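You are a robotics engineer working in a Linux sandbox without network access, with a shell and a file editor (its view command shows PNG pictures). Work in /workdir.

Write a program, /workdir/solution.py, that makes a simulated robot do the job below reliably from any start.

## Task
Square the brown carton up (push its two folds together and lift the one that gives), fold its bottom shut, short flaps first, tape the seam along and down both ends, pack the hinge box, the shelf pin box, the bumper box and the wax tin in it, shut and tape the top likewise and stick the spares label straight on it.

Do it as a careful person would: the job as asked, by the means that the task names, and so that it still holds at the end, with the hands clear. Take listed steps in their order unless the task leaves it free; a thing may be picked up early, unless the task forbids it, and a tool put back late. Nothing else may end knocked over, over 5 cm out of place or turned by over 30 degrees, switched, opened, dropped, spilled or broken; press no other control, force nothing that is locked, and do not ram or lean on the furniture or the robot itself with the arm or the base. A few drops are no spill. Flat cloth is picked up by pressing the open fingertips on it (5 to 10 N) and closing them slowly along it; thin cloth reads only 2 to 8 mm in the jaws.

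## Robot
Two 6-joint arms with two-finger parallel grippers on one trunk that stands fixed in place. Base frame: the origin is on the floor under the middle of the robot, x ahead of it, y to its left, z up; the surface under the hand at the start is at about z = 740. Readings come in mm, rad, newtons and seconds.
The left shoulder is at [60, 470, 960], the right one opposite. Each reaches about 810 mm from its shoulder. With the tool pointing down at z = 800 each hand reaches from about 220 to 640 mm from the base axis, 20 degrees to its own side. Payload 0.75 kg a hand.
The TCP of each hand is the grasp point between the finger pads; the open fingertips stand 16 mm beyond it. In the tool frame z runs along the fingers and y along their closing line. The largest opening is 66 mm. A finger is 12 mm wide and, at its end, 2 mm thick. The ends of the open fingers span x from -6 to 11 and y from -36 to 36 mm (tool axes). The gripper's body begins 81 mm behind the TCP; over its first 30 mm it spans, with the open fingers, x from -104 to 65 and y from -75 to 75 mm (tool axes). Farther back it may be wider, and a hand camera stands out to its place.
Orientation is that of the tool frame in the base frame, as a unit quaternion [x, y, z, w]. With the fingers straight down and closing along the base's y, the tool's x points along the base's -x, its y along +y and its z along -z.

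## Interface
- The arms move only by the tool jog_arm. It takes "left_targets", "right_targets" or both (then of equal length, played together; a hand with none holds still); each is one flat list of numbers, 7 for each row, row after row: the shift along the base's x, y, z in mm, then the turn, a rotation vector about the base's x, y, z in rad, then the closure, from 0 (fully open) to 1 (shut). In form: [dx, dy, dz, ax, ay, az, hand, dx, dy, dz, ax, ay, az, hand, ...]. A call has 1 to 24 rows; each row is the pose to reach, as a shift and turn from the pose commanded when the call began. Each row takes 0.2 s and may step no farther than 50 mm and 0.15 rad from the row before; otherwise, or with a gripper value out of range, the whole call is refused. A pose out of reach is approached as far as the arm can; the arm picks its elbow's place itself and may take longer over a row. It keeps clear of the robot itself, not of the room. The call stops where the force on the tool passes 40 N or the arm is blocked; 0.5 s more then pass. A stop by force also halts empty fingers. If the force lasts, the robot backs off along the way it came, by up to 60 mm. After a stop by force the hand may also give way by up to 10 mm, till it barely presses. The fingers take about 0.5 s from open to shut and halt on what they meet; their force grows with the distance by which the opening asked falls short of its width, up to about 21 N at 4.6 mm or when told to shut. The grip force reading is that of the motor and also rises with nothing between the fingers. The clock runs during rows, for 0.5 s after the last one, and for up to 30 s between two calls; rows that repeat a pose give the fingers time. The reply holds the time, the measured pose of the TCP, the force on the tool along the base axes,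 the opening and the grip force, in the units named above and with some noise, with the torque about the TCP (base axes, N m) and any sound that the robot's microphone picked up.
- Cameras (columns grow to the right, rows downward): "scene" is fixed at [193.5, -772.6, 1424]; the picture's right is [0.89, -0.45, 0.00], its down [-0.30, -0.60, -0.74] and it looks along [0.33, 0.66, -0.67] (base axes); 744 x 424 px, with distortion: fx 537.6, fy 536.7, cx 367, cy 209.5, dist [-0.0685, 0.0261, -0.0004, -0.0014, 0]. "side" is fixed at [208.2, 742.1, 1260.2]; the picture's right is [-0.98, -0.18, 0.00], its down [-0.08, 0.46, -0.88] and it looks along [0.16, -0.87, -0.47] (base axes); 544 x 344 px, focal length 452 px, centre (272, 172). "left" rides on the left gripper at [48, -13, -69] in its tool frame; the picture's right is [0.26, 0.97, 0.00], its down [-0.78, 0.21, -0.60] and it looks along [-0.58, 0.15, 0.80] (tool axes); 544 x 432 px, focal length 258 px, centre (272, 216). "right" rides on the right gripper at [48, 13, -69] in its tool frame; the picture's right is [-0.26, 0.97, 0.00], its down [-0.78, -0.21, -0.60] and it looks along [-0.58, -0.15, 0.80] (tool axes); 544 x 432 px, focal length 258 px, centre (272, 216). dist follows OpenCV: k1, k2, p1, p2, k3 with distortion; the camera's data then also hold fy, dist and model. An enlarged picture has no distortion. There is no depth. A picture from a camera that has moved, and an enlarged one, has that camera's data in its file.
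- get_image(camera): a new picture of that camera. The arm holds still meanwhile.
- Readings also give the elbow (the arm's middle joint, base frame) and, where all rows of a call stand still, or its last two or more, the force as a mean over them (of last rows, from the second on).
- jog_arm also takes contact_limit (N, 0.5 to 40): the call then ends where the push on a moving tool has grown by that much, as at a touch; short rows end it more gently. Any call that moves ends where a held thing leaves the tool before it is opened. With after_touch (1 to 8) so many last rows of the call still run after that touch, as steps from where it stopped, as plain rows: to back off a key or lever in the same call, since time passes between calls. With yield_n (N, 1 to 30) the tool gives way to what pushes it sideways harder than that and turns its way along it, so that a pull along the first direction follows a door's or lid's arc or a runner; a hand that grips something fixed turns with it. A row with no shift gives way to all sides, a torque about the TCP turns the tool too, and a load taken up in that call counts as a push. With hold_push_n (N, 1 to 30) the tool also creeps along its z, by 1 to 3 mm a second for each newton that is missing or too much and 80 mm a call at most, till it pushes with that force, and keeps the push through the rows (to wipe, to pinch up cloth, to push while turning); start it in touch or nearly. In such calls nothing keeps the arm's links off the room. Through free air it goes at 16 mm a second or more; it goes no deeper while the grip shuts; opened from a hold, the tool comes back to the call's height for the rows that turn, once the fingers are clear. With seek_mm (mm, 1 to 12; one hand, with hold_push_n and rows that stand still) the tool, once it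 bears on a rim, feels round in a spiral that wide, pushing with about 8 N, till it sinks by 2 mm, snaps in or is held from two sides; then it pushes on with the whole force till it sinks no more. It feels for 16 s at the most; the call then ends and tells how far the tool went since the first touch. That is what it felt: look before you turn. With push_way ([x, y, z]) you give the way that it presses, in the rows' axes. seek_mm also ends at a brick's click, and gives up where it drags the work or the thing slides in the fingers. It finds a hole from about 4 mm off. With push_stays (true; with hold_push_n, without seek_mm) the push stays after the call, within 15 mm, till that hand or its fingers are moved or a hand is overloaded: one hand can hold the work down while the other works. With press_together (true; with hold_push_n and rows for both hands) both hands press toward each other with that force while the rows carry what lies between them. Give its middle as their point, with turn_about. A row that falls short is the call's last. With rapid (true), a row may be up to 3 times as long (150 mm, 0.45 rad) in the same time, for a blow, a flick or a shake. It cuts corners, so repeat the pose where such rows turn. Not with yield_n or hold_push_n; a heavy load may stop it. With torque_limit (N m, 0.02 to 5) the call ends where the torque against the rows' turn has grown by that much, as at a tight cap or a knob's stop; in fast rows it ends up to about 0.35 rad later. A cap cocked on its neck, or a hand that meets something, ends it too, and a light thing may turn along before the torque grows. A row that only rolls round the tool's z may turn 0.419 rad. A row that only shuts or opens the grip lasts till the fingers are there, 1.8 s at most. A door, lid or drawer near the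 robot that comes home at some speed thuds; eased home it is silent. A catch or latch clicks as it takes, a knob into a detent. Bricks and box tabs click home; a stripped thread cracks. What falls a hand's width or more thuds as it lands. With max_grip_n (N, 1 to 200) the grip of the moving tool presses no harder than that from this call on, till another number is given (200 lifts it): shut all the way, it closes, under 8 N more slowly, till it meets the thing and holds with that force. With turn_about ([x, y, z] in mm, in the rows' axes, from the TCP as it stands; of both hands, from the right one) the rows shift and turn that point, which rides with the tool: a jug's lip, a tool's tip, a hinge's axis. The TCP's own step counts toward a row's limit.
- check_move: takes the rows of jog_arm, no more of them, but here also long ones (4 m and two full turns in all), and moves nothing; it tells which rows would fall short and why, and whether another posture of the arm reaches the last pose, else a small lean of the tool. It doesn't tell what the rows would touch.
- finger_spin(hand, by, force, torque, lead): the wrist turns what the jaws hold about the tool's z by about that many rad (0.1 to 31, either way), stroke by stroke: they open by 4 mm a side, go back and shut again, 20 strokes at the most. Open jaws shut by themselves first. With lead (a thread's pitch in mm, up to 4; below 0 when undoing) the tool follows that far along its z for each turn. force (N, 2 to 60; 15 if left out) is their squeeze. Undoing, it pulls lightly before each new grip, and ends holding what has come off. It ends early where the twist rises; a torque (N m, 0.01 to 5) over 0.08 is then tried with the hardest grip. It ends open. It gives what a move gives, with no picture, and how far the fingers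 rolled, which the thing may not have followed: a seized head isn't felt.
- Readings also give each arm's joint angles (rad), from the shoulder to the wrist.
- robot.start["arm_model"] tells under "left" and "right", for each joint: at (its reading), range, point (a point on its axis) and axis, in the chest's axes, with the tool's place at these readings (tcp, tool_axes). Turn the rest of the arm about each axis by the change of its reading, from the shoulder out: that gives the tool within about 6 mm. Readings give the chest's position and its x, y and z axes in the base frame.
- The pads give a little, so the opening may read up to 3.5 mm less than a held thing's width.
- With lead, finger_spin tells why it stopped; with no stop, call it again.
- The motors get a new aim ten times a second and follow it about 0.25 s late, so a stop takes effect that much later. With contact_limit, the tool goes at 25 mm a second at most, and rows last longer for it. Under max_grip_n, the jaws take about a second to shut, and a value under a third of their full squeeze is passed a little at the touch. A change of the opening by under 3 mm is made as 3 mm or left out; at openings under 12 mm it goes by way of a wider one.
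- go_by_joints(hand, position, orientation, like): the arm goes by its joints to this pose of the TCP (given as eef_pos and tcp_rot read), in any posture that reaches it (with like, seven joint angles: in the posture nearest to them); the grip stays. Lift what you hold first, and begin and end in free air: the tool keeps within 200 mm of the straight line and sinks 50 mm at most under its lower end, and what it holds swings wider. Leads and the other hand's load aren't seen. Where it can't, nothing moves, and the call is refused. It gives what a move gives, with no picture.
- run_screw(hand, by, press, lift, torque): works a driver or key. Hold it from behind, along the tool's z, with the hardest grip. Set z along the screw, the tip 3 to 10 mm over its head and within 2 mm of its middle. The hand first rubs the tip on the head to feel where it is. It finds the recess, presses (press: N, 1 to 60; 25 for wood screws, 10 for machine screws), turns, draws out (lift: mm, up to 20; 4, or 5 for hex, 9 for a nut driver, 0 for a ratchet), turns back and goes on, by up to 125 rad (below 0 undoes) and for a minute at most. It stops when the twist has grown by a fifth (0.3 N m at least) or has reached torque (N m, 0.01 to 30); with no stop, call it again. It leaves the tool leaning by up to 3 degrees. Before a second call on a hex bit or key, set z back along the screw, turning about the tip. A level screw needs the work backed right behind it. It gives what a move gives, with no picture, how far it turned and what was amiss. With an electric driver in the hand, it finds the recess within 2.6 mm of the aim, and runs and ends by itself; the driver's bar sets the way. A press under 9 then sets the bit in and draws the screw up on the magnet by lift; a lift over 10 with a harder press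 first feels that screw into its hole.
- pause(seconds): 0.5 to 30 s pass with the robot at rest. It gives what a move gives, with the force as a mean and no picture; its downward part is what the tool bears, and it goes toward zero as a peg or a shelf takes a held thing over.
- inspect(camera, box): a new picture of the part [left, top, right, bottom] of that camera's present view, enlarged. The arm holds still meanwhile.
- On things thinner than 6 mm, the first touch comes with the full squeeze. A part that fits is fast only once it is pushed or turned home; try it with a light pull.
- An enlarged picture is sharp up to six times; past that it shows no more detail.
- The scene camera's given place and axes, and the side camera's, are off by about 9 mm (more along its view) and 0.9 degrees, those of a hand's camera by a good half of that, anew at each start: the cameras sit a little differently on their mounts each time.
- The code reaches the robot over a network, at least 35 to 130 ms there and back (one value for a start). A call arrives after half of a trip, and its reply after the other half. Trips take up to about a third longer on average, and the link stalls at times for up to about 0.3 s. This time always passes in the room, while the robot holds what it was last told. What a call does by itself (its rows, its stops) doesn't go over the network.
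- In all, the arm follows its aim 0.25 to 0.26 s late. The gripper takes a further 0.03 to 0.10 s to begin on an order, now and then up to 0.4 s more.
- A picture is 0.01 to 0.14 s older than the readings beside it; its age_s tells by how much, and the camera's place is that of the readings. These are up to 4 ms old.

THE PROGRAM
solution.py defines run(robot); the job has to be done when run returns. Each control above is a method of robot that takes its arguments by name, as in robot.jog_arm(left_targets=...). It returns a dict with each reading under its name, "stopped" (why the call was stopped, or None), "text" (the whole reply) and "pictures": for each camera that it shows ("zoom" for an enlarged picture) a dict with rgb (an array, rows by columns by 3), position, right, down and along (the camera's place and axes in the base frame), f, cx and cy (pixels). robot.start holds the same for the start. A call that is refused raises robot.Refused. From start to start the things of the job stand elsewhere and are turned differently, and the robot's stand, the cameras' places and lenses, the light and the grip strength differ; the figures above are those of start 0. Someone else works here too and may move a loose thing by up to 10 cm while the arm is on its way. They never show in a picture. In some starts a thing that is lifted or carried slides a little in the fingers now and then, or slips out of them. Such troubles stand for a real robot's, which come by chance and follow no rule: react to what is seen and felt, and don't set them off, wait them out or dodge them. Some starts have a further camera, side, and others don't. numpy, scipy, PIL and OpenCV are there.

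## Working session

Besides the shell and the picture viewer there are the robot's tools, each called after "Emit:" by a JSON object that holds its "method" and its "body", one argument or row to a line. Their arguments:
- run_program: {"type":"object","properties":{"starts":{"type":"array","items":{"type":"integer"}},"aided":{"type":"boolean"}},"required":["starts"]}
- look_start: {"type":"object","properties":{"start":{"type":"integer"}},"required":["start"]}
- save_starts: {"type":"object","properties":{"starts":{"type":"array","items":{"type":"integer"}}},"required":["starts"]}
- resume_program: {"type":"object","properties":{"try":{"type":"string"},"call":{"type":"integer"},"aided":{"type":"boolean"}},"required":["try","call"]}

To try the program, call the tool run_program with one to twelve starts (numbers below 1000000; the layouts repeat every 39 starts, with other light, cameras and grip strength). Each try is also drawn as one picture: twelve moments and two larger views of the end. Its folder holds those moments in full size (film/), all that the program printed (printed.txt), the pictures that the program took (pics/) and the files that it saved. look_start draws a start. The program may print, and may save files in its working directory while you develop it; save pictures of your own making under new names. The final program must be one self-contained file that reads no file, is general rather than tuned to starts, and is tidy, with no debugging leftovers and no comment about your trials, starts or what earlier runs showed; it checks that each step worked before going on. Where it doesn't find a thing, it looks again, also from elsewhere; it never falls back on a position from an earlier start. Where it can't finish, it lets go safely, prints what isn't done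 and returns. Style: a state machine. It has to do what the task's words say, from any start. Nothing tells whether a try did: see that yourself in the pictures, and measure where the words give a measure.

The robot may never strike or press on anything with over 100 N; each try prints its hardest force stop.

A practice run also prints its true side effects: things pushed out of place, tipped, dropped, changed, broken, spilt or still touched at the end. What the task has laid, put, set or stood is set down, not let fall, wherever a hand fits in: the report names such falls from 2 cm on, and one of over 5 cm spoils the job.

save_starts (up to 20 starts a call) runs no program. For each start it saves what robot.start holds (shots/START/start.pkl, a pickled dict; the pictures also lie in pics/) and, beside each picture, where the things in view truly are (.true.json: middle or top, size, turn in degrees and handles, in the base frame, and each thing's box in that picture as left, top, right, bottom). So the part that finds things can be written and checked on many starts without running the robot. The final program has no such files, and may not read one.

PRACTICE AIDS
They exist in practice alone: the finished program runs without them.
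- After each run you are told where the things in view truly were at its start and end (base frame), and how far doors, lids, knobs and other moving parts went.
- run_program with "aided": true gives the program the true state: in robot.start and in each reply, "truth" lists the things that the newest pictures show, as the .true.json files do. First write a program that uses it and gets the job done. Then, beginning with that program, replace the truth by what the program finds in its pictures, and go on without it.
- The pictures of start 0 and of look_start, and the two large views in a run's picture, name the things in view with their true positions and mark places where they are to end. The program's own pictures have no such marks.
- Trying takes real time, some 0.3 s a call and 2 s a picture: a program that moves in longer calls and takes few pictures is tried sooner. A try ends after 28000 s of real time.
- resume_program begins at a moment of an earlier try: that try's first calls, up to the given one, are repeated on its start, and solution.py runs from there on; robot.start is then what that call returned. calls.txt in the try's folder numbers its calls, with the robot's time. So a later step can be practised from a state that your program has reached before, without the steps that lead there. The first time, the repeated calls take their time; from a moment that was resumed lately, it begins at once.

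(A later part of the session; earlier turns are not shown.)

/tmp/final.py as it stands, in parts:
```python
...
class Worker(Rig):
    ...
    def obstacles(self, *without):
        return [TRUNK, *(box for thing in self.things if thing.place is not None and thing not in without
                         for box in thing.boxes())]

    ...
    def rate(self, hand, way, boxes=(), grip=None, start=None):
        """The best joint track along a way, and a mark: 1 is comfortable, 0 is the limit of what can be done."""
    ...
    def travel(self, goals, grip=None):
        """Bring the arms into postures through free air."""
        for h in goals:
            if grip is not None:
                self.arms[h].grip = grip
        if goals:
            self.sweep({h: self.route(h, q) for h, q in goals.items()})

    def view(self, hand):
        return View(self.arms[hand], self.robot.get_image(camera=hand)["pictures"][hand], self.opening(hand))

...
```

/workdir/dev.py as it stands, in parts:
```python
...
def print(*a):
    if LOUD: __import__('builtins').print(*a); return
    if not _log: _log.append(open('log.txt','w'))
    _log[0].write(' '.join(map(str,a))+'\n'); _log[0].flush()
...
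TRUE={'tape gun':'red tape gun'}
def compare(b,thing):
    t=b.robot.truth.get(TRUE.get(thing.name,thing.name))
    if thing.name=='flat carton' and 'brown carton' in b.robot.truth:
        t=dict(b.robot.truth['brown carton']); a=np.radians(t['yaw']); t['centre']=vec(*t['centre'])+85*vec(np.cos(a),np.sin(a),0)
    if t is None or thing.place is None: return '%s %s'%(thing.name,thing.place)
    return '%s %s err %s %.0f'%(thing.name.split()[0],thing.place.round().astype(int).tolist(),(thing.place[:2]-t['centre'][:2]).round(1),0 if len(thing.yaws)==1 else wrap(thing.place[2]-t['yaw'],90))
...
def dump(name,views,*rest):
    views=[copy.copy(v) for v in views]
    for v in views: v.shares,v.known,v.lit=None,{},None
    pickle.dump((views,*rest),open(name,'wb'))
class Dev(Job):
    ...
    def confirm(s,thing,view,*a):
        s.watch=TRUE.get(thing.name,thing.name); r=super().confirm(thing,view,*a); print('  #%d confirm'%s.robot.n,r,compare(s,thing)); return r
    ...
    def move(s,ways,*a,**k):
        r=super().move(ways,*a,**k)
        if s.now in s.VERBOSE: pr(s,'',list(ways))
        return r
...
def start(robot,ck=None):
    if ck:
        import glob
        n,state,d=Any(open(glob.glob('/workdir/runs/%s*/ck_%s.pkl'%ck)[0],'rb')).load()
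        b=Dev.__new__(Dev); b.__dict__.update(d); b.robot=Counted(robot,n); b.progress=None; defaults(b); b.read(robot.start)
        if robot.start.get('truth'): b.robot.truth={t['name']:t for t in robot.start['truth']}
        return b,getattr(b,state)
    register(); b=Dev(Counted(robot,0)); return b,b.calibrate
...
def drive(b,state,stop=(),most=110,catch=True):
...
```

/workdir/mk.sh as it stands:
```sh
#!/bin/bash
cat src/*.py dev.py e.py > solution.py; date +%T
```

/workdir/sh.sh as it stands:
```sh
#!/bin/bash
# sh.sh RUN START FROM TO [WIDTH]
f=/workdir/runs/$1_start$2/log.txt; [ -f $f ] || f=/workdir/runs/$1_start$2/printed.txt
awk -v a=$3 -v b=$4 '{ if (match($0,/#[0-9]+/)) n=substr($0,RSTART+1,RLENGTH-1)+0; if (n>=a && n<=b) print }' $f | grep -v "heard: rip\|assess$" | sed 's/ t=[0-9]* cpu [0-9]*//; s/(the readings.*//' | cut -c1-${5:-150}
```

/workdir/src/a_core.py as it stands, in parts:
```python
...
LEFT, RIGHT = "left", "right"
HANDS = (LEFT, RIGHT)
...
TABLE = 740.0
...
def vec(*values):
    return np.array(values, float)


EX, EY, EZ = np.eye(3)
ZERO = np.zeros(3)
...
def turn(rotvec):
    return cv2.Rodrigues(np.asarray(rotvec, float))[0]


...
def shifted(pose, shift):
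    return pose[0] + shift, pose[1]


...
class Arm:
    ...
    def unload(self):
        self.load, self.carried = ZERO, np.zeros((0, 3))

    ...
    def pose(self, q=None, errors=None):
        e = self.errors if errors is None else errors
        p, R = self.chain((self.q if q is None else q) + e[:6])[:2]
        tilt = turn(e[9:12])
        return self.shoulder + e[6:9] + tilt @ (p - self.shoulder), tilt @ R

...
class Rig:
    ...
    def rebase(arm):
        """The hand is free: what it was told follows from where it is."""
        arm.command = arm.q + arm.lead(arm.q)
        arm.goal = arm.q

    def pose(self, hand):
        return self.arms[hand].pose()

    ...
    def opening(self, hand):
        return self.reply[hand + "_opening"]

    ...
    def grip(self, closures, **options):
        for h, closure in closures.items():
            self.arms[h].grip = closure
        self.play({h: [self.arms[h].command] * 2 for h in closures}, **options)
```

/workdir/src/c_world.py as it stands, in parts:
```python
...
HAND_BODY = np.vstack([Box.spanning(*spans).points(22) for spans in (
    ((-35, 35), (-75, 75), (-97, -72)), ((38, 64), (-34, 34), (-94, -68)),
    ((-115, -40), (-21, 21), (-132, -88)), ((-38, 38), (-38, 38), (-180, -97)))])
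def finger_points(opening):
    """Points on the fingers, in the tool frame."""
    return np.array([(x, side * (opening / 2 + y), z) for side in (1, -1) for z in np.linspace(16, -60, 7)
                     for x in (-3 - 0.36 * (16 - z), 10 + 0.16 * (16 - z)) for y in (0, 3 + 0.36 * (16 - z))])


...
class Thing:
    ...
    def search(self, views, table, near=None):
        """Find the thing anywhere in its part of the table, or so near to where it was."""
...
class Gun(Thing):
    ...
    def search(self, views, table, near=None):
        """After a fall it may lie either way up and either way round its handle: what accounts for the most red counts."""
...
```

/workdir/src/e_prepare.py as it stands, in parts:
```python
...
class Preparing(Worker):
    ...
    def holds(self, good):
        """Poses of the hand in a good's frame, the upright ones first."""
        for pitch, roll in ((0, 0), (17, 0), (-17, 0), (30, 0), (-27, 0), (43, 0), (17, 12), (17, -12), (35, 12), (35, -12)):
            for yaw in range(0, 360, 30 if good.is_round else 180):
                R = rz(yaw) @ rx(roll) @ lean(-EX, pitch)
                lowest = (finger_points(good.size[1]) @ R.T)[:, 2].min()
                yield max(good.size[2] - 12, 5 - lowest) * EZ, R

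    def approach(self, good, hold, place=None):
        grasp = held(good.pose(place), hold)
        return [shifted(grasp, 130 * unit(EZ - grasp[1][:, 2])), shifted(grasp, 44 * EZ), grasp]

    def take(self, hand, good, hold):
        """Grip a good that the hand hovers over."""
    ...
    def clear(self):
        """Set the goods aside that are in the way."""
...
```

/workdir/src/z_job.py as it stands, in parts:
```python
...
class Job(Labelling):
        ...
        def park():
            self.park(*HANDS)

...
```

Emit:
{"method": "resume_program", "body": {
  "try": "124_start200",
  "call": 471,
  "aided": true
}}

```text
start 200: the program ran to its end; ended at 1226 s after 147 calls; force stops 0; side effects: spares wax on the floor; spares wax was dropped, not set down; wax tin was let fall 108 cm into its place; picture: runs/129_start200/film.png
truly, at the start (base frame, mm): brown carton middle [437.0, -189.0, 742.0], turned -88.0 degrees; hinge box middle [329.0, -8.0, 760.0], turned -10.0 degrees; brown carton inside top [392.0, -191.0, 828.0], turned -88.0 degrees; shelf pin box middle [312.0, 135.0, 755.0], turned 136.0 degrees; bumper box middle [504.0, 182.0, 752.0], turned -126.0 degrees; wax tin middle [436.0, -2.0, 757.0], turned -110.0 degrees; spares label middle [589.0, 20.0, 815.0], turned -72.0 degrees; brown carton back bottom flap middle [350.0, -362.0, 752.0], turned to 0.0 degrees (shut 90.0, open 0.0); brown carton front bottom flap middle [343.0, -192.0, 742.0], turned to 0.0 degrees (shut 90.0, open 0.0); brown carton back wall middle [443.0, -359.0, 752.0], turned to 178.0 degrees (shut 90.0, open 0.0); brown carton left bottom flap middle [346.0, -157.0, 749.0], turned to 0.0 degrees (shut 90.0, open 0.0); brown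 carton left wall middle [435.0, -154.0, 749.0], turned to 2.0 degrees (shut 90.0, open 0.0); brown carton right bottom flap middle [355.0, -397.0, 745.0], turned to -0.0 degrees (shut 90.0, open 0.0); brown carton right wall middle [445.0, -394.0, 745.0], turned to 2.0 degrees (shut 90.0, open 0.0); brown carton back top flap middle [537.0, -355.0, 752.0], turned to 0.0 degrees (shut 90.0, open 0.0); brown carton front top flap middle [531.0, -185.0, 742.0], turned to 0.0 degrees (shut 90.0, open 0.0)
truly, at the end (base frame, mm): brown carton middle [256.0, -160.0, 792.0], turned 94.0 degrees; hinge box middle [359.0, -157.0, 764.0], turned 4.0 degrees; shelf pin box middle [312.0, 135.0, 755.0], turned 136.0 degrees; bumper box middle [504.0, 182.0, 752.0], turned -126.0 degrees; spares label middle [589.0, 20.0, 815.0], turned -72.0 degrees; brown carton left top flap middle [351.0, -279.0, 882.0], turned to 0.0 degrees (shut 90.0, open 0.0); brown carton left wall middle [351.0, -279.0, 792.0], turned to 92.1 degrees (shut 90.0, open 0.0); red tape gun middle [468.0, -591.0, 769.0], turned 9.0 degrees; brown carton back top flap middle [462.0, -153.0, 872.0], turned to -47.7 degrees (shut 90.0, open 0.0); brown carton front top flap middle [225.0, -162.0, 872.0], turned to -47.3 degrees (shut 90.0, open 0.0)
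truly, parts that move: brown carton back bottom flap turns from 90 (shut) to 0 (open) degrees: 0 at the start, 0 to 90.2 on the way, 90.2 at the end; brown carton front bottom flap turns from 90 (shut) to 0 (open) degrees: 0 at the start, 0 to 90.2 on the way, 90.2 at the end; brown carton back wall turns from 90 (shut) to 0 (open) degrees: 178 at the start, 87.9 to 178 on the way, 87.9 at the end; brown carton left bottom flap turns from 90 (shut) to 0 (open) degrees: 0 at the start, 0 to 90 on the way, 90 at the end; brown carton left wall turns from 90 (shut) to 0 (open) degrees: 2 at the start, 2 to 92.1 on the way, 92.1 at the end; brown carton right bottom flap turns from 90 (shut) to 0 (open) degrees: -0 at the start, -0 to 90 on the way, 90 at the end; brown carton right wall turns from 90 (shut) to 0 (open) degrees: 2 at the start, 2 to 92.1 on the way, 92.1 at the end; brown carton back top flap turns from 90 (shut) to 0 (open) degrees: 0 at the start, -47.7 to 0 on the way, -47.7 at the end
```

```bash
cd /workdir; head -40 runs/129_start200/log.txt | cut -c1-220; grep -n "topple\|seek" runs/129_start200/trace.txt | head -50 | cut -c1-200
```

```text
  #472 heard: thud
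shelf [316, 134, 136] err [ 3.7 -0.9] -0
bumper [510, 180, 52] err [ 5.6 -1.7] -2
== #474 t=922 cpu 1 seek
seek: the wax tin is not to be found
== #507 t=992 cpu 4 recover
== #510 t=998 cpu 4 seek
seek: the wax tin is not to be found
== #543 t=1067 cpu 7 recover
== #546 t=1074 cpu 7 seek
seek: the wax tin is not to be found
== #579 t=1144 cpu 10 recover
== #582 t=1150 cpu 10 seek
seek: the wax tin is not to be found
== #615 t=1219 cpu 13 recover
4:#475 seek l[369,156,994] e[3,1,0] F[0,0,2] o66 c[343, -158, 792] y3.8 btf=-48 ftf=-47 rBf=90 wax t[348,443,17] y-117 t0
5:#477 seek l[295,228,950] e[0,-1,0] F[4,-4,0] o66 c[343, -158, 792] y3.8 btf=-48 ftf=-47 lw=92 rBf=90 wax t[348,443,17] y-117 t0
6:#479 seek l[388,470,1115] e[0,1,-1] F[-6,-1,-5] o66 c[343, -158, 792] y3.8 btf=-48 ftf=-47 lBf=90 lw=92 wax t[348,443,17] y-117 t0
7:#480 seek r[407,37,984] e[-1,1,0] F[-7,-8,-2] o66 c[343, -158, 792] y3.8 bBf=90 btf=-48 fBf=90 ftf=-47 rBf=90 wax t[348,443,17] y-117 t0
8:#482 seek r[312,-41,984] e[4,-1,-5] F[5,5,0] o66 c[343, -158, 792] y3.8 bBf=90 btf=-48 fBf=90 ftf=-47 rBf=90 wax t[348,443,17] y-117 t0
9:#484 seek r[390,-474,1120] e[-1,0,3] F[0,0,-3] o66 c[343, -158, 792] y3.8 btf=-48 ftf=-47 lBf=90 lw=92 wax t[348,443,17] y-117 t0
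10:#485 seek l[344,97,1113] e[-3,-1,1] F[-6,5,-5] o66 c[343, -158, 792] y3.8 btf=-48 ftf=-47 lw=92 rBf=90 wax t[348,443,17] y-117 t0
11:#487 seek l[390,472,1117] e[1,3,1] F[6,0,2] o66 c[343, -158, 792] y3.8 btf=-48 ftf=-47 lBf=90 lw=92 wax t[348,443,17] y-117 t0
12:#488 seek r[365,-284,1111] e[-1,-2,-1] F[-5,-2,-3] o66 c[343, -158, 792] y3.8 bBf=90 btf=-48 fBf=90 ftf=-47 lBf=90 lw=92 wax t[348,443,17] y-117 t0
13:#490 seek r[390,-474,1118] e[-1,0,1] F[3,1,1] o66 c[343, -158, 792] y3.8 btf=-48 ftf=-47 lBf=90 lw=92 wax t[348,443,17] y-117 t0
14:#491 seek l[372,217,1113] e[0,-3,-2] F[-6,5,-5] o66 c[343, -158, 792] y3.8 btf=-48 ftf=-47 lBf=90 lw=92 wax t[348,443,17] y-117 t0
15:#493 seek l[390,472,1116] e[1,3,1] F[6,0,5] o66 c[343, -158, 792] y3.8 btf=-48 ftf=-47 lBf=90 lw=92 wax t[348,443,17] y-117 t0
16:#494 seek r[377,-482,1115] e[2,2,1] F[-6,0,-4] o66 c[343, -158, 792] y3.8 btf=-48 ftf=-47 lBf=90 lw=92 wax t[348,443,17] y-117 t0
17:#496 seek r[390,-476,1117] e[-1,-2,-1] F[5,0,2] o66 c[343, -158, 792] y3.8 btf=-48 ftf=-47 lBf=90 lw=92 wax t[348,443,17] y-117 t0
18:#497 seek l[473,-116,949] e[-5,-3,2] F[-7,12,-1] o66 c[343, -158, 792] y3.8 bBf=90 btf=-48 ftf=-47 lBf=90 lw=92 rBf=90 wax t[348,443,17] y-117 t0
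19:#499 seek l[394,470,1113] e[5,1,-2] F[7,-1,4] o66 c[343, -158, 792] y3.8 btf=-48 ftf=-47 lBf=90 lw=92 wax t[348,443,17] y-117 t0
20:#500 seek r[386,8,956] e[-2,3,2] F[-5,-10,-1] o66 c[343, -158, 792] y3.8 bBf=90 btf=-48 fBf=90 ftf=-47 rBf=90 wax t[348,443,17] y-117 t0
21:#502 seek r[394,-475,1116] e[3,-1,-2] F[6,1,3] o66 c[343, -158, 792] y3.8 btf=-48 ftf=-47 lBf=90 lw=92 wax t[348,443,17] y-117 t0
22:#503 seek l[328,-44,920] e[-3,-2,0] F[1,-2,2] o66 c[343, -158, 792] y3.8 bBf=90 btf=-48 fBf=90 ftf=-47 lBf=90 rBf=90 wax t[348,443,17] y-117 t0
23:#505 seek l[393,470,1115] e[4,1,0] F[6,-1,4] o66 c[343, -158, 792] y3.8 btf=-48 ftf=-47 lBf=90 lw=92 wax t[348,443,17] y-117 t0
24:#506 seek r[337,-32,980] e[-3,1,2] F[-3,-11,-1] o66 c[343, -158, 792] y3.8 bBf=90 btf=-48 fBf=90 ftf=-47 lw=92 rBf=90 wax t[348,443,17] y-117 t0
28:#511 seek l[364,154,994] e[-2,-1,0] F[-5,6,-2] o66 c[343, -158, 792] y3.8 btf=-48 ftf=-47 lw=92 rBf=90 wax t[348,443,17] y-117 t0
29:#513 seek l[297,232,950] e[2,3,1] F[4,-4,0] o66 c[343, -158, 792] y3.8 btf=-48 ftf=-47 lw=92 rBf=90 wax t[348,443,17] y-117 t0
30:#515 seek l[389,468,1114] e[0,-1,-1] F[-6,0,-5] o66 c[343, -158, 792] y3.8 btf=-48 ftf=-47 lBf=90 lw=92 wax t[348,443,17] y-117 t0
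31:#516 seek r[404,36,985] e[-3,0,1] F[-8,-7,-1] o66 c[343, -158, 792] y3.8 bBf=90 btf=-48 fBf=90 ftf=-47 rBf=90 wax t[348,443,17] y-117 t0
32:#518 seek r[311,-40,986] e[3,0,-3] F[5,6,0] o66 c[343, -158, 792] y3.8 bBf=90 btf=-48 fBf=90 ftf=-47 rBf=90 wax t[348,443,17] y-117 t0
33:#520 seek r[389,-474,1118] e[-2,0,1] F[5,2,2] o66 c[343, -158, 792] y3.8 btf=-48 ftf=-47 lBf=90 lw=92 wax t[348,443,17] y-117 t0
34:#521 seek l[346,98,1114] e[-1,-1,1] F[-4,6,-5] o66 c[343, -158, 792] y3.8 btf=-48 ftf=-47 lw=92 rBf=90 wax t[348,443,17] y-117 t0
35:#523 seek l[389,472,1115] e[0,3,0] F[7,0,2] o66 c[343, -158, 792] y3.8 btf=-48 ftf=-47 lBf=90 lw=92 wax t[348,443,17] y-117 t0
36:#524 seek r[366,-283,1112] e[0,0,1] F[-4,-2,-3] o66 c[343, -158, 792] y3.8 bBf=90 btf=-48 fBf=90 ftf=-47 lBf=90 lw=92 wax t[348,443,17] y-117 t0
37:#526 seek r[390,-476,1117] e[-1,-2,0] F[6,1,3] o66 c[343, -158, 792] y3.8 btf=-48 ftf=-47 lBf=90 lw=92 wax t[348,443,17] y-117 t0
38:#527 seek l[372,219,1115] e[0,-1,0] F[-5,3,-4] o66 c[343, -158, 792] y3.8 btf=-48 ftf=-47 lBf=90 lw=92 wax t[348,443,17] y-117 t0
39:#529 seek l[390,469,1116] e[1,0,1] F[4,-1,2] o66 c[343, -158, 792] y3.8 btf=-48 ftf=-47 lBf=90 lw=92 wax t[348,443,17] y-117 t0
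40:#530 seek r[377,-481,1113] e[2,2,-1] F[-6,1,-4] o66 c[343, -158, 792] y3.8 btf=-48 ftf=-47 lBf=90 lw=92 wax t[348,443,17] y-117 t0
41:#532 seek r[391,-476,1118] e[-1,-2,1] F[6,-1,3] o66 c[343, -158, 792] y3.8 btf=-48 ftf=-47 lBf=90 lw=92 wax t[348,443,17] y-117 t0
42:#533 seek l[474,-115,947] e[-4,-3,1] F[-8,11,-1] o66 c[343, -158, 792] y3.8 bBf=90 btf=-48 ftf=-47 lBf=90 lw=92 rBf=90 wax t[348,443,17] y-117 t0
43:#535 seek l[392,472,1113] e[3,3,-3] F[5,-1,4] o66 c[343, -158, 792] y3.8 btf=-48 ftf=-47 lBf=90 lw=92 wax t[348,443,17] y-117 t0
44:#536 seek r[386,9,958] e[-2,5,3] F[-1,-1,1] o66 c[343, -158, 792] y3.8 bBf=90 btf=-48 fBf=90 ftf=-47 rBf=90 wax t[348,443,17] y-117 t0
45:#538 seek r[393,-476,1114] e[1,-2,-3] F[6,0,3] o66 c[343, -158, 792] y3.8 btf=-48 ftf=-47 lBf=90 lw=92 wax t[348,443,17] y-117 t0
46:#539 seek l[329,-45,923] e[-2,-3,4] F[0,-1,3] o66 c[343, -158, 792] y3.8 bBf=90 btf=-48 fBf=90 ftf=-47 lBf=90 rBf=90 wax t[348,443,17] y-117 t0
47:#541 seek l[393,471,1112] e[4,2,-4] F[7,0,4] o66 c[343, -158, 792] y3.8 btf=-48 ftf=-47 lBf=90 lw=92 wax t[348,443,17] y-117 t0
48:#542 seek r[337,-32,979] e[-3,0,1] F[-3,-10,-1] o66 c[343, -158, 792] y3.8 bBf=90 btf=-48 fBf=90 ftf=-47 lw=92 rBf=90 wax t[348,443,17] y-117 t0
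52:#547 seek l[363,154,995] e[-3,-1,1] F[-6,6,-2] o66 c[343, -158, 792] y3.8 btf=-48 ftf=-47 lw=92 rBf=90 wax t[348,443,17] y-117 t0
53:#549 seek l[298,229,949] e[3,0,0] F[3,-4,0] o66 c[343, -158, 792] y3.8 btf=-48 ftf=-47 lw=92 rBf=90 wax t[348,443,17] y-117 t0
54:#551 seek l[387,472,1114] e[-1,3,-2] F[-6,0,-4] o66 c[343, -158, 792] y3.8 btf=-48 ftf=-47 lBf=90 lw=92 wax t[348,443,17] y-117 t0
55:#552 seek r[406,35,986] e[-2,-1,2] F[-6,-7,-1] o66 c[343, -158, 792] y3.8 bBf=90 btf=-48 fBf=90 ftf=-47 rBf=90 wax t[348,443,17] y-117 t0
56:#554 seek r[310,-40,984] e[2,0,-4] F[4,7,0] o66 c[343, -158, 792] y3.8 bBf=90 btf=-48 fBf=90 ftf=-47 rBf=90 wax t[348,443,17] y-117 t0
57:#556 seek r[391,-475,1122] e[0,-1,4] F[4,-1,0] o66 c[343, -158, 792] y3.8 btf=-48 ftf=-47 lBf=90 lw=92 wax t[348,443,17] y-117 t0
58:#557 seek l[346,97,1113] e[0,-2,0] F[-5,5,-4] o66 c[343, -158, 792] y3.8 btf=-48 ftf=-47 lw=92 rBf=90 wax t[348,443,17] y-117 t0
59:#559 seek l[390,470,1117] e[1,1,1] F[6,0,3] o66 c[343, -158, 792] y3.8 btf=-48 ftf=-47 lBf=90 lw=92 wax t[348,443,17] y-117 t0
```

View /workdir/runs/129_start200/film.png

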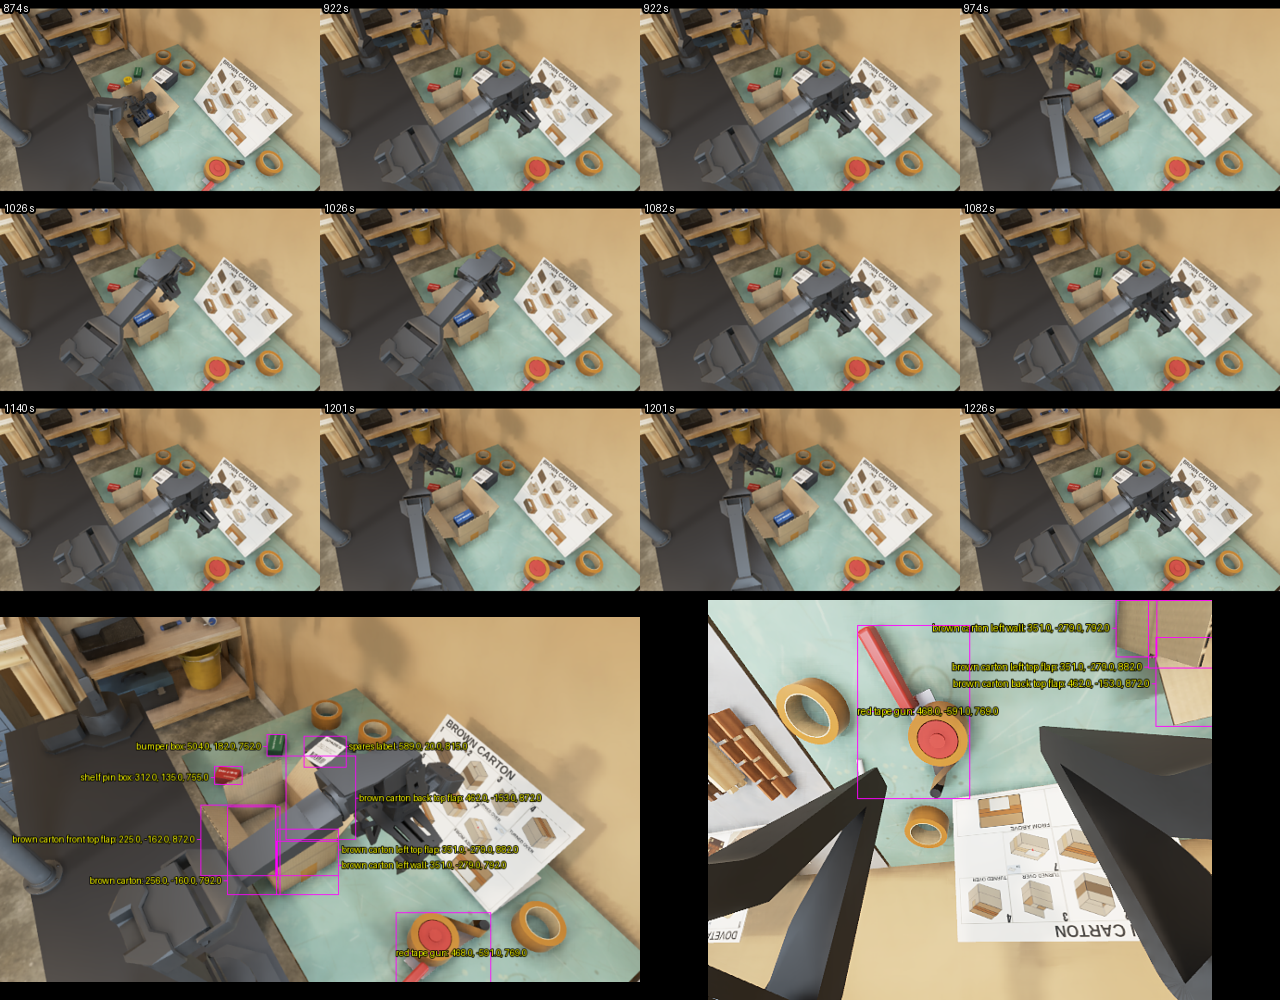

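```bash
cd /workdir; cat >> dev.py <<'E'
def tip(b,g,axis,angle,hand=LEFT,where=ZERO):
    "practice set-up: stand a good on a narrow side"
    best=-9,None
    for hold in b.holds(g):
        for s in (1,-1):
            w=b.approach(g,hold); p,R=w[-1]; T=turn(s*np.radians(angle)*R[:,axis])
            loc=np.vstack([(g.solids[0]-hold[0])@hold[1],HAND_BODY,finger_points(66)]); z=(loc@(T@R).T)[:,2]; n=len(g.solids[0])
            gap=z[:n].min()-z.min(); end=vec(*(p+where)[:2],TABLE+4-z.min()),T@R
            way=[*w,shifted(w[-1],70*EZ),shifted(end,50*EZ),end,shifted(end,-70*end[1][:,2]+10*EZ),shifted(end,-70*end[1][:,2]+120*EZ)]
            m,Q=b.rate(hand,way,b.obstacles(g),0); m=min(m,.3)-gap/60
            if m>best[0]: best=m,hold,way,Q[0],gap
    m,hold,way,q,gap=best; print('  tip mark %.2f gap %.0f'%(m,gap))
    b.travel({hand:q},0); b.confirm(g,b.view(hand)); b.take(hand,g,hold); b.move({hand:way[3:6]},15); b.arms[hand].unload(); b.carrying=None
    b.grip({hand:0},max_grip_n=200); b.move({hand:way[6:]},15); g.place=vec(*way[5][0][:2],0); b.lost=g; b.watch=g.name; b.park(hand)
def spy_rest(b):
    sr=b.see_rest
    def see_rest(t):
        look=b.look; V=[]; b.look=lambda *a,**k:(V.extend(look(*a,**k)) or V[-1:])
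        r=sr(t); del b.look; T=b.robot.truth.get(TRUE.get(t.name,t.name)); dump('rest_%d.pkl'%b.robot.n,V,t,T); print('  true',T and (T['centre'],T['yaw'],T['tilt']),'->',r and r.place); return r
    b.see_rest=see_rest
E
cat > e.py <<'E'
def run(robot):
    b,s=start(robot,('125_start200',394)); b.robot.n=448
    for a in b.arms.values(): b.rebase(a); a.grip=0
    b.park(*HANDS); spy_rest(b); Dev.SPLIT={'topple':3}
    b.travel({LEFT:vec(*b.SURVEY[LEFT][0])},0); v=b.view(LEFT)
    for g in b.goods[1:]: g.search([v],b.table); print(compare(b,g))
    for i,axis,angle in ((1,1,85),(2,0,75),(2,1,85),(3,0,78)):
        b.now='tip'; tip(b,b.goods[i],axis,angle); b.failures.clear()
        drive(b,b.seek,most=8,stop=('assess',))
E
./mk.sh
```

```text
23:13:04
```

Emit:
{"method": "resume_program", "body": {
  "try": "124_start200",
  "call": 448,
  "aided": true
}}

```text
start 200: the program crashed; ended at 1010 s after 74 calls; force stops 0; side effects: none; picture: runs/130_start200/film.png
truly, at the start (base frame, mm): brown carton middle [437.0, -189.0, 742.0], turned -88.0 degrees; hinge box middle [329.0, -8.0, 760.0], turned -10.0 degrees; brown carton inside top [392.0, -191.0, 828.0], turned -88.0 degrees; shelf pin box middle [312.0, 135.0, 755.0], turned 136.0 degrees; bumper box middle [504.0, 182.0, 752.0], turned -126.0 degrees; wax tin middle [436.0, -2.0, 757.0], turned -110.0 degrees; spares label middle [589.0, 20.0, 815.0], turned -72.0 degrees; brown carton back bottom flap middle [350.0, -362.0, 752.0], turned to 0.0 degrees (shut 90.0, open 0.0); brown carton front bottom flap middle [343.0, -192.0, 742.0], turned to 0.0 degrees (shut 90.0, open 0.0); brown carton back wall middle [443.0, -359.0, 752.0], turned to 178.0 degrees (shut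 90.0, open 0.0); brown carton left bottom flap middle [346.0, -157.0, 749.0], turned to 0.0 degrees (shut 90.0, open 0.0); brown carton left wall middle [435.0, -154.0, 749.0], turned to 2.0 degrees (shut 90.0, open 0.0); brown carton right bottom flap middle [355.0, -397.0, 745.0], turned to -0.0 degrees (shut 90.0, open 0.0); brown carton right wall middle [445.0, -394.0, 745.0], turned to 2.0 degrees (shut 90.0, open 0.0); brown carton back top flap middle [537.0, -355.0, 752.0], turned to 0.0 degrees (shut 90.0, open 0.0); brown carton front top flap middle [531.0, -185.0, 742.0], turned to 0.0 degrees (shut 90.0, open 0.0)
truly, at the end (base frame, mm): brown carton middle [256.0, -160.0, 792.0], turned 94.0 degrees; shelf pin box middle [279.0, 104.0, 775.0], turned -65.0 degrees; bumper box middle [504.0, 182.0, 752.0], turned -126.0 degrees; wax tin middle [388.0, 99.0, 757.0], turned -110.0 degrees; spares label middle [589.0, 20.0, 815.0], turned -72.0 degrees; brown carton right wall middle [335.0, -36.0, 792.0], turned to 92.1 degrees (shut 90.0, open 0.0); brown carton right top flap middle [335.0, -36.0, 882.0], turned to -0.0 degrees (shut 90.0, open 0.0); brown carton right bottom flap middle [336.0, -79.0, 746.0], turned to 90.0 degrees (shut 90.0, open 0.0); brown carton left top flap middle [351.0, -279.0, 882.0], turned to 0.0 degrees (shut 90.0, open 0.0); brown carton front top flap middle [225.0, -162.0, 872.0], turned to -47.3 degrees (shut 90.0, open 0.0); brown carton back bottom flap middle [387.0, -158.0, 742.0], turned to 90.2 degrees (shut 90.0, open 0.0); brown carton back wall middle [430.0, -155.0, 792.0], turned to 87.9 degrees (shut 90.0, open 0.0); brown carton back top flap middle [462.0, -153.0, 872.0], turned to -47.7 degrees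 (shut 90.0, open 0.0); label feeder middle [614.0, 29.0, 777.0], turned -72.0 degrees; brown carton left wall middle [351.0, -279.0, 792.0], turned to 92.1 degrees (shut 90.0, open 0.0); red tape gun middle [468.0, -591.0, 769.0], turned 9.0 degrees
truly, parts that move: brown carton back bottom flap turns from 90 (shut) to 0 (open) degrees: 0 at the start, 0 to 90.2 on the way, 90.2 at the end; brown carton front bottom flap turns from 90 (shut) to 0 (open) degrees: 0 at the start, 0 to 90.2 on the way, 90.2 at the end; brown carton back wall turns from 90 (shut) to 0 (open) degrees: 178 at the start, 87.9 to 178 on the way, 87.9 at the end; brown carton left bottom flap turns from 90 (shut) to 0 (open) degrees: 0 at the start, 0 to 90 on the way, 90 at the end; brown carton left wall turns from 90 (shut) to 0 (open) degrees: 2 at the start, 2 to 92.1 on the way, 92.1 at the end; brown carton right bottom flap turns from 90 (shut) to 0 (open) degrees: -0 at the start, -0 to 90 on the way, 90 at the end; brown carton right wall turns from 90 (shut) to 0 (open) degrees: 2 at the start, 2 to 92.1 on the way, 92.1 at the end; brown carton back top flap turns from 90 (shut) to 0 (open) degrees: 0 at the start, -47.7 to 0 on the way, -47.7 at the end
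Traceback (most recent call last):
  File "solution.py", line 2753, in run
    b.now='tip'; tip(b,b.goods[i],axis,angle); b.failures.clear()
                 ~~~^^^^^^^^^^^^^^^^^^^^^^^^^
  File "solution.py", line 2739, in tip
    b.grip({hand:0},max_grip_n=200); b.move({hand:way[6:]},15); g.place=vec(*way[5][0][:2],0); b.lost=g; b.watch=g.name; b.park(hand)
                                     ~~~~~~^^^^^^^^^^^^^^^^^^^
  File "solution.py", line 2654, in move
    r=super().move(ways,*a,**k)
  File "solution.py", line 349, in move
    raise Failure(f"the {h} hand is held up")
<run_path>.Failure: the left hand is held up
```

```bash
cd /workdir; cat runs/130_start200/log.txt | cut -c1-200; grep "topple\|tip" runs/130_start200/trace.txt | sed 's/c\[[^]]*\] y[-0-9.]*//; s/[a-zA-Z]*=[-0-9]* //g' | cut -c1-140
```

```text
wax [416, 140, 0] err [6.1 0. ] 0
shelf [316, 134, 136] err [ 4.  -1.5] 0
bumper [510, 180, 52] err [ 5.6 -1.7] -2
  tip mark 0.30 gap 0
  #453 confirm True wax [413, 138, 0] err [ 3.2 -2.2] 0
  #455 confirm True wax [414, 139, 0] err [ 4.2 -1.2] 0
== #465 t=911 cpu 3 seek
   rest [0. 0. 1.] [415.4 136.2  -8. ] 3784
   rest [ 0.  0. -1.] [415.4 136.2  -8. ] 3784
   rest [-0. -1.  0.] [414.4 138.2 148. ] 4465
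  true ([410.0, 137.0, 767.0], -52.0, 87) -> [414.4 138.2 148. ]
== #471 t=921 cpu 4 topple
== #482 t=934 cpu 4 seek
   rest [0. 0. 1.] [392.1  98.8  16. ] 3887
   rest [ 0.  0. -1.] [392.1  98.8  16. ] 3887
   rest [-0. -1.  0.] [391.6  99.8 106. ] 2972
  true ([388.0, 99.0, 757.0], -110.0, 0) -> None
== #488 t=945 cpu 5 assess
  tip mark 0.19 gap 7
  #490 confirm True shelf [317, 134, 136] err [ 4.6 -1.5] 0
  #492 confirm True shelf [316, 134, 136] err [ 4.  -1.5] 0
== #500 t=971 cpu 6 seek
   rest [0. 0. 1.] [285.4 111.  117. ] 6271
   rest [ 0.  0. -1.] [285.4 111.  117. ] 6271
   rest [-0. -1.  0.] [280.9 110.  120. ] 5050
   rest [-1.  0.  0.] [276.9 120.  123. ] 2644
  true ([281.0, 113.0, 755.0], 117.0, 0) -> None
== #506 t=981 cpu 7 assess
  tip mark -0.89 gap 0
  #509 confirm True shelf [285, 112, 118] err [ 3.6 -1. ] 1
  #513 confirm True shelf [285, 112, 118] err [ 3.6 -1. ] 1
#452 tip l[394,99,888] e[2,0,4] F[-3,6,0] o66  hinge[359,-157,764] y4 t0
#454 tip l[414,138,807] e[1,0,0] F[1,-1,2] o66  wax t[410,140,757] y-111 t0
#456 tip l[414,140,803] e[-1,2,-4] F[5,-8,-3] o66  wax t[410,140,757] y-111 t0
#457 tip l[414,138,807] e[-1,0,-1] F[-1,1,-2] o66  wax t[410,140,757] y-111 t0
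#458 tip l[415,139,798] e[1,0,4] F[-4,8,3] o66  wax t[410,140,757] y-111 t0
#459 tip l[414,138,764] e[0,-1,0] F[-6,7,3] o66  wax t[410,140,757] y-111 t0
#460 tip l[414,137,764] F[0,0,2] o52  wax t[412,139,757] y-111 t0
#461 tip l[415,140,773] e[-1,0,0] F[-5,3,2] o52  wax t[409,136,773] y-61 t85
#462 tip l[416,140,773] e[-1,0,0] F[-4,2,2] o52  wax t[409,136,773] y-62 t85
#463 tip l[416,139,773] F[-3,2,3] o66  wax t[410,137,767] y-52 t87
#464 tip l[439,181,941] e[-1,1,-4] F[0,0,-3] o66  wax t[410,137,767] y-52 t87
#465 tip l[389,469,1118] e[0,-1,3] F[7,0,4] o66  wax t[410,137,767] y-52 t87
#472 topple l[436,175,893] e[-1,-1,2] F[-7,3,-1] o0  wax t[410,137,767] y-52 t87
#473 topple l[436,174,892] e[-1,-1,1] F[-7,3,0] o0  wax t[410,137,767] y-52 t87
#474 topple l[439,175,839] e[2,0,2] F[0,-1,2] o0  wax t[410,137,767] y-52 t87
#475 topple l[439,175,804] e[2,0,2] F[1,0,2] o0  wax t[410,137,767] y-52 t87
#476 topple l[438,176,801] e[0,1,-1] F[-1,1,2] o0  wax t[410,137,767] y-52 t87
#477 topple l[427,158,801] e[-1,-2,0] F[5,-2,-1] o0  wax t[410,137,766] y-52 t87
#478 topple l[419,149,806] e[-2,0,-4] F[7,-4,-4] o0  wax t[406,130,768] y-86 t77
#479 topple l[410,136,811] e[-3,0,-4] F[5,-3,-3] o0  wax t[402,123,770] y-103 t61
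#480 topple l[401,123,812] e[-4,0,-4] F[-2,0,-4] o0  wax t[388,99,757] y-110 t0
#481 topple l[399,114,813] e[-1,0,0] F[-5,5,2] o0  wax t[388,99,757] y-110 t0
#482 topple l[398,115,870] e[-2,0,-4] F[0,1,-3] o0  wax t[388,99,757] y-110 t0
#489 tip l[292,136,897] e[-1,-2,1] F[3,-6,-1] o66  wax t[388,99,757] y-110 t0
#491 tip l[318,134,813] e[1,1,1] F[-2,4,2] o66  shelf[312,135,755] y136 t0
#493 tip l[317,134,812] e[1,1,0] F[-1,5,2] o66  shelf[312,135,755] y136 t0
#494 tip l[315,132,800] e[-1,-1,1] F[1,0,3] o66  shelf[312,135,755] y136 t0
#495 tip l[315,134,768] e[-1,0,0] F[-1,0,2] o66  shelf[312,135,755] y136 t0
#496 tip l[315,134,767] F[-1,2,5] o47  shelf[314,137,755] y135 t0
#497 tip l[317,133,787] e[1,0,1] F[-4,2,4] o47  shelf[304,129,780] y117 t71
#498 tip l[317,133,787] F[-3,0,2] o66  shelf[281,113,755] y117 t0
#499 tip l[355,184,934] e[0,1,-2] F[0,0,-4] o66  shelf[281,113,755] y117 t0
#500 tip l[388,469,1117] e[0,-1,2] F[1,0,-1] o66  shelf[281,113,755] y117 t0
#507 tip l[335,111,912] e[22,28,19] F[-6,8,-1] o66  shelf[281,113,755] y117 t0
#508 tip l[313,83,893] e[0,1,1] F[-7,9,0] o66  shelf[281,113,755] y117 t0
#510 tip l[283,112,808] e[-1,0,-5] F[7,-8,-3] o66  shelf[281,113,755] y117 t0
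#511 tip l[286,112,812] e[1,0,-1] F[5,-7,-2] o66  shelf[281,113,755] y117 t0
#512 tip l[285,111,814] e[0,-1,1] F[6,-8,-4] o66  shelf[281,113,755] y117 t0
#514 tip l[283,113,813] e[-1,1,0] F[2,-2,-1] o66  shelf[281,113,755] y117 t0
#515 tip l[286,109,816] e[1,-3,3] F[-6,8,2] o66  shelf[281,113,755] y117 t0
#516 tip l[285,114,801] e[0,2,1] F[0,-2,2] o66  shelf[281,113,755] y117 t0
#517 tip l[285,113,768] e[1,1,-1] F[-5,7,3] o66  shelf[281,113,755] y117 t0
#518 tip l[285,112,767] F[-3,6,2] o47  shelf[281,113,755] y117 t1
#519 tip l[284,113,784] e[-1,1,-2] F[-2,3,3] o46  shelf[286,103,782] y-178 t84
#520 tip l[284,113,783] e[-1,1,-3] F[-3,2,3] o46  shelf[287,103,782] y-178 t84
#521 tip l[285,112,783] F[-2,2,2] o66  shelf[279,103,775] y-147 t90
#522 tip l[273,146,822] e[4,-18,-128] F[2,-2,-6] o66  shelf[279,104,775] y-65 t90
```

```bash
cd /workdir; cat > e.py <<'E'
def run(robot):
    b,s=start(robot,('130_start200',506)); b.robot.n=522
    for a in b.arms.values(): b.rebase(a); a.grip=0
    spy_rest(b); Dev.SPLIT={'topple':4}; b.lost=b.goods[2]; b.watch=b.lost.name
    drive(b,b.recover,most=8,stop=('assess',))
    for i,axis,angle in ((2,0,88),(3,0,90)):
        b.now='tip'
        try: tip(b,b.goods[i],axis,angle)
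        except Failure as e: print(e); b.lost=b.goods[i]; b.lost.place=vec(*b.pose(LEFT)[0][:2],0)
        b.failures.clear()
        drive(b,b.recover,most=8,stop=('assess',))
E
./mk.sh
```

```text
23:15:45
```

Emit:
{"method": "resume_program", "body": {
  "try": "130_start200",
  "call": 522,
  "aided": true
}}

```text
start 200: the program ran to its end; ended at 1152 s after 76 calls; force stops 0; side effects: spares pins was dropped, not set down; shelf pin box was let fall 5 cm into its place; bumper box was let fall 5 cm into its place; picture: runs/131_start200/film.png
truly, at the start (base frame, mm): brown carton middle [437.0, -189.0, 742.0], turned -88.0 degrees; hinge box middle [329.0, -8.0, 760.0], turned -10.0 degrees; brown carton inside top [392.0, -191.0, 828.0], turned -88.0 degrees; shelf pin box middle [312.0, 135.0, 755.0], turned 136.0 degrees; bumper box middle [504.0, 182.0, 752.0], turned -126.0 degrees; wax tin middle [436.0, -2.0, 757.0], turned -110.0 degrees; spares label middle [589.0, 20.0, 815.0], turned -72.0 degrees; brown carton back bottom flap middle [350.0, -362.0, 752.0], turned to 0.0 degrees (shut 90.0, open 0.0); brown carton front bottom flap middle [343.0, -192.0, 742.0], turned to 0.0 degrees (shut 90.0, open 0.0); brown carton back wall middle [443.0, -359.0, 752.0], turned to 178.0 degrees (shut 90.0, open 0.0); brown carton left bottom flap middle [346.0, -157.0, 749.0], turned to 0.0 degrees (shut 90.0, open 0.0); brown carton left wall middle [435.0, -154.0, 749.0], turned to 2.0 degrees (shut 90.0, open 0.0); brown carton right bottom flap middle [355.0, -397.0, 745.0], turned to -0.0 degrees (shut 90.0, open 0.0); brown carton right wall middle [445.0, -394.0, 745.0], turned to 2.0 degrees (shut 90.0, open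 0.0); brown carton back top flap middle [537.0, -355.0, 752.0], turned to 0.0 degrees (shut 90.0, open 0.0); brown carton front top flap middle [531.0, -185.0, 742.0], turned to 0.0 degrees (shut 90.0, open 0.0)
truly, at the end (base frame, mm): brown carton middle [256.0, -160.0, 792.0], turned 94.0 degrees; shelf pin box middle [303.0, 140.0, 755.0], turned 177.0 degrees; bumper box middle [526.0, 144.0, 752.0], turned 179.0 degrees; wax tin middle [388.0, 99.0, 757.0], turned -110.0 degrees; spares label middle [589.0, 20.0, 815.0], turned -72.0 degrees; packing tape roll middle [720.0, 212.0, 764.0], turned 90.0 degrees; label feeder middle [614.0, 29.0, 777.0], turned -72.0 degrees; brown carton left top flap middle [351.0, -279.0, 882.0], turned to 0.0 degrees (shut 90.0, open 0.0); brown carton right top flap middle [335.0, -36.0, 882.0], turned to -0.0 degrees (shut 90.0, open 0.0); brown carton left wall middle [351.0, -279.0, 792.0], turned to 92.1 degrees (shut 90.0, open 0.0); packing tape roll middle [800.0, 42.0, 764.0], turned 90.0 degrees; red tape gun middle [468.0, -591.0, 769.0], turned 9.0 degrees; brown carton right wall middle [335.0, -36.0, 792.0], turned to 92.1 degrees (shut 90.0, open 0.0); brown carton back top flap middle [462.0, -153.0, 872.0], turned to -47.7 degrees (shut 90.0, open 0.0); brown carton front top flap middle [225.0, -162.0, 872.0], turned to -47.3 degrees (shut 90.0, open 0.0); brown carton right bottom flap middle [336.0, -79.0, 746.0], turned to 90.0 degrees (shut 90.0, open 0.0)
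truly, parts that move: brown carton back bottom flap turns from 90 (shut) to 0 (open) degrees: 0 at the start, 0 to 90.2 on the way, 90.2 at the end; brown carton front bottom flap turns from 90 (shut) to 0 (open) degrees: 0 at the start, 0 to 90.2 on the way, 90.2 at the end; brown carton back wall turns from 90 (shut) to 0 (open) degrees: 178 at the start, 87.9 to 178 on the way, 87.9 at the end; brown carton left bottom flap turns from 90 (shut) to 0 (open) degrees: 0 at the start, 0 to 90 on the way, 90 at the end; brown carton left wall turns from 90 (shut) to 0 (open) degrees: 2 at the start, 2 to 92.1 on the way, 92.1 at the end; brown carton right bottom flap turns from 90 (shut) to 0 (open) degrees: -0 at the start, -0 to 90 on the way, 90 at the end; brown carton right wall turns from 90 (shut) to 0 (open) degrees: 2 at the start, 2 to 92.1 on the way, 92.1 at the end; brown carton back top flap turns from 90 (shut) to 0 (open) degrees: 0 at the start, -47.7 to 0 on the way, -47.7 at the end
```

```bash
cd /workdir; cat runs/131_start200/log.txt | cut -c1-200; grep "topple" runs/131_start200/trace.txt | sed 's/c\[[^]]*\] y[-0-9.]*//; s/[a-zA-Z]*=[-0-9]* //g' | cut -c1-140
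```

```text
== #522 t=0 cpu 0 recover
== #525 t=1018 cpu 0 seek
   rest [0. 0. 1.] [284.3  92.   40. ] 2150
   rest [ 0.  0. -1.] [284.3  92.   40. ] 2150
   rest [-0. -1.  0.] [277.3  93.   42. ] 3055
   rest [-1.  0.  0.] [283.3 102.5  31. ] 5419
  true ([279.0, 104.0, 775.0], -65.0, 90) -> [283.3 102.5  31. ]
== #531 t=1029 cpu 2 topple
== #542 t=1044 cpu 2 seek
   rest [0. 0. 1.] [256.  146.4 121. ] 4989
   rest [ 0.  0. -1.] [256.  146.4 121. ] 4989
   rest [-0. -1.  0.] [260.  148.9 121. ] 4404
   rest [-1.  0.  0.] [256.  158.4 121. ] 2368
  true ([252.0, 148.0, 755.0], -58.0, 180) -> None
== #548 t=1056 cpu 3 assess
  tip mark -0.85 gap 51
  #551 confirm True shelf [256, 146, 121] err [ 3.7 -2.2] -1
  #555 confirm True shelf [255, 146, 122] err [ 3.4 -1.6] -0
== #566 t=1095 cpu 4 recover
== #566 t=1095 cpu 4 seek
   rest [0. 0. 1.] [308.2 139.4 177. ] 5859
   rest [ 0.  0. -1.] [308.2 139.4 177. ] 5859
   rest [-0. -1.  0.] [307.7 143.4  -6. ] 4633
   rest [-1.  0.  0.] [290.7 139.9  80.5] 2746
  true ([303.0, 140.0, 755.0], 177.0, 0) -> None
== #572 t=1105 cpu 5 assess
  tip mark -0.13 gap 22
  #576 confirm True bumper [507, 178, 55] err [ 2.8 -3.6] 1
  #580 confirm True bumper [506, 178, 56] err [ 2.1 -4.2] 2
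== #592 t=1142 cpu 6 recover
== #592 t=1142 cpu 6 seek
   rest [0. 0. 1.] [529.9 143.2  -1. ] 3859
   rest [ 0.  0. -1.] [529.9 143.2  -1. ] 3859
   rest [-0. -1.  0.] [527.9 141.2 173.5] 2270
   rest [-1.  0.  0.] [508.6 134.8  85. ] 948
  true ([526.0, 144.0, 752.0], 179.0, 0) -> None
== #598 t=1151 cpu 7 assess
#532 topple l[338,158,932] e[-2,2,2] F[-5,5,0] o0  shelf[279,104,775] y-65 t90
#533 topple l[324,112,922] e[-2,1,2] F[-6,5,-2] o0  shelf[279,104,775] y-65 t90
#534 topple l[302,71,910] e[-1,0,4] F[-5,7,0] o0  shelf[279,104,775] y-65 t90
#535 topple l[302,71,909] e[-1,1,3] F[-4,6,-1] o0  shelf[279,104,775] y-65 t90
#536 topple l[304,70,834] e[1,0,0] F[0,2,2] o0  shelf[279,104,775] y-65 t90
#537 topple l[304,70,817] e[1,-1,1] F[1,0,2] o0  shelf[279,104,775] y-65 t90
#538 topple l[292,86,813] e[-1,0,-3] F[6,-7,-2] o0  shelf[278,106,776] y-59 t95
#539 topple l[281,106,820] e[-1,1,-4] F[4,-7,-2] o0  shelf[270,119,778] y-59 t118
#540 topple l[269,126,820] e[-1,0,-3] F[4,-7,-2] o0  shelf[252,148,755] y-58 t180
#541 topple l[261,140,815] e[-1,0,-3] F[4,-6,-3] o0  shelf[252,148,755] y-58 t180
#542 topple l[262,141,879] e[1,1,0] F[0,-2,-2] o0  shelf[252,148,755] y-58 t180
```

```bash
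cd /workdir; sed -n '215,236p' runs/124_start205/calls.txt | tr '\n' ';'; ./sh.sh 125 205 1 400 | grep "==" | sed -n 10,22p | tr '\n' ' '; cat > e.py <<'E'
def run(robot):
    b,s=start(robot,('125_start205',200)); b.robot.n=224
    for a in b.arms.values(): a.command=a.goal=a.q
    b.rebase(b.arms[LEFT])
    print(b.opening(RIGHT), robot.start.get('stopped'))
    spy_rest(b); Dev.SPLIT={'topple':4}; b.watch='red tape gun'
    drive(b,b.recover,most=12,stop=('hold_seam','fold_long','spin','shift'))
E
./mk.sh
```

```text
215 413.6 s jog_arm;216 415.6 s jog_arm;217 417.2 s jog_arm;218 418.8 s jog_arm;219 420.4 s jog_arm;220 422.3 s jog_arm;221 423.9 s jog_arm;222 425.9 s jog_arm;223 428.4 s jog_arm;224 430.5 s jog_arm;225 431.5 s jog_arm;226 433.1 s pause;227 434.1 s jog_arm;228 435.6 s jog_arm;229 436.6 s jog_arm;230 437.8 s jog_arm;231 442.4 s jog_arm;232 445.8 s jog_arm;233 447.3 s jog_arm;234 447.4 s get_image;235 451.1 s jog_arm;236 451.2 s get_image;== #114 crack == #131 square == #148 stand == #163 fold_short == #173 fold_long == #184 check_seam == #186 fetch_gun == #200 lay_tape == #228 return_gun == #233 recover == #242 seek == #244 fetch_gun == #258 return_gun 23:19:53
```

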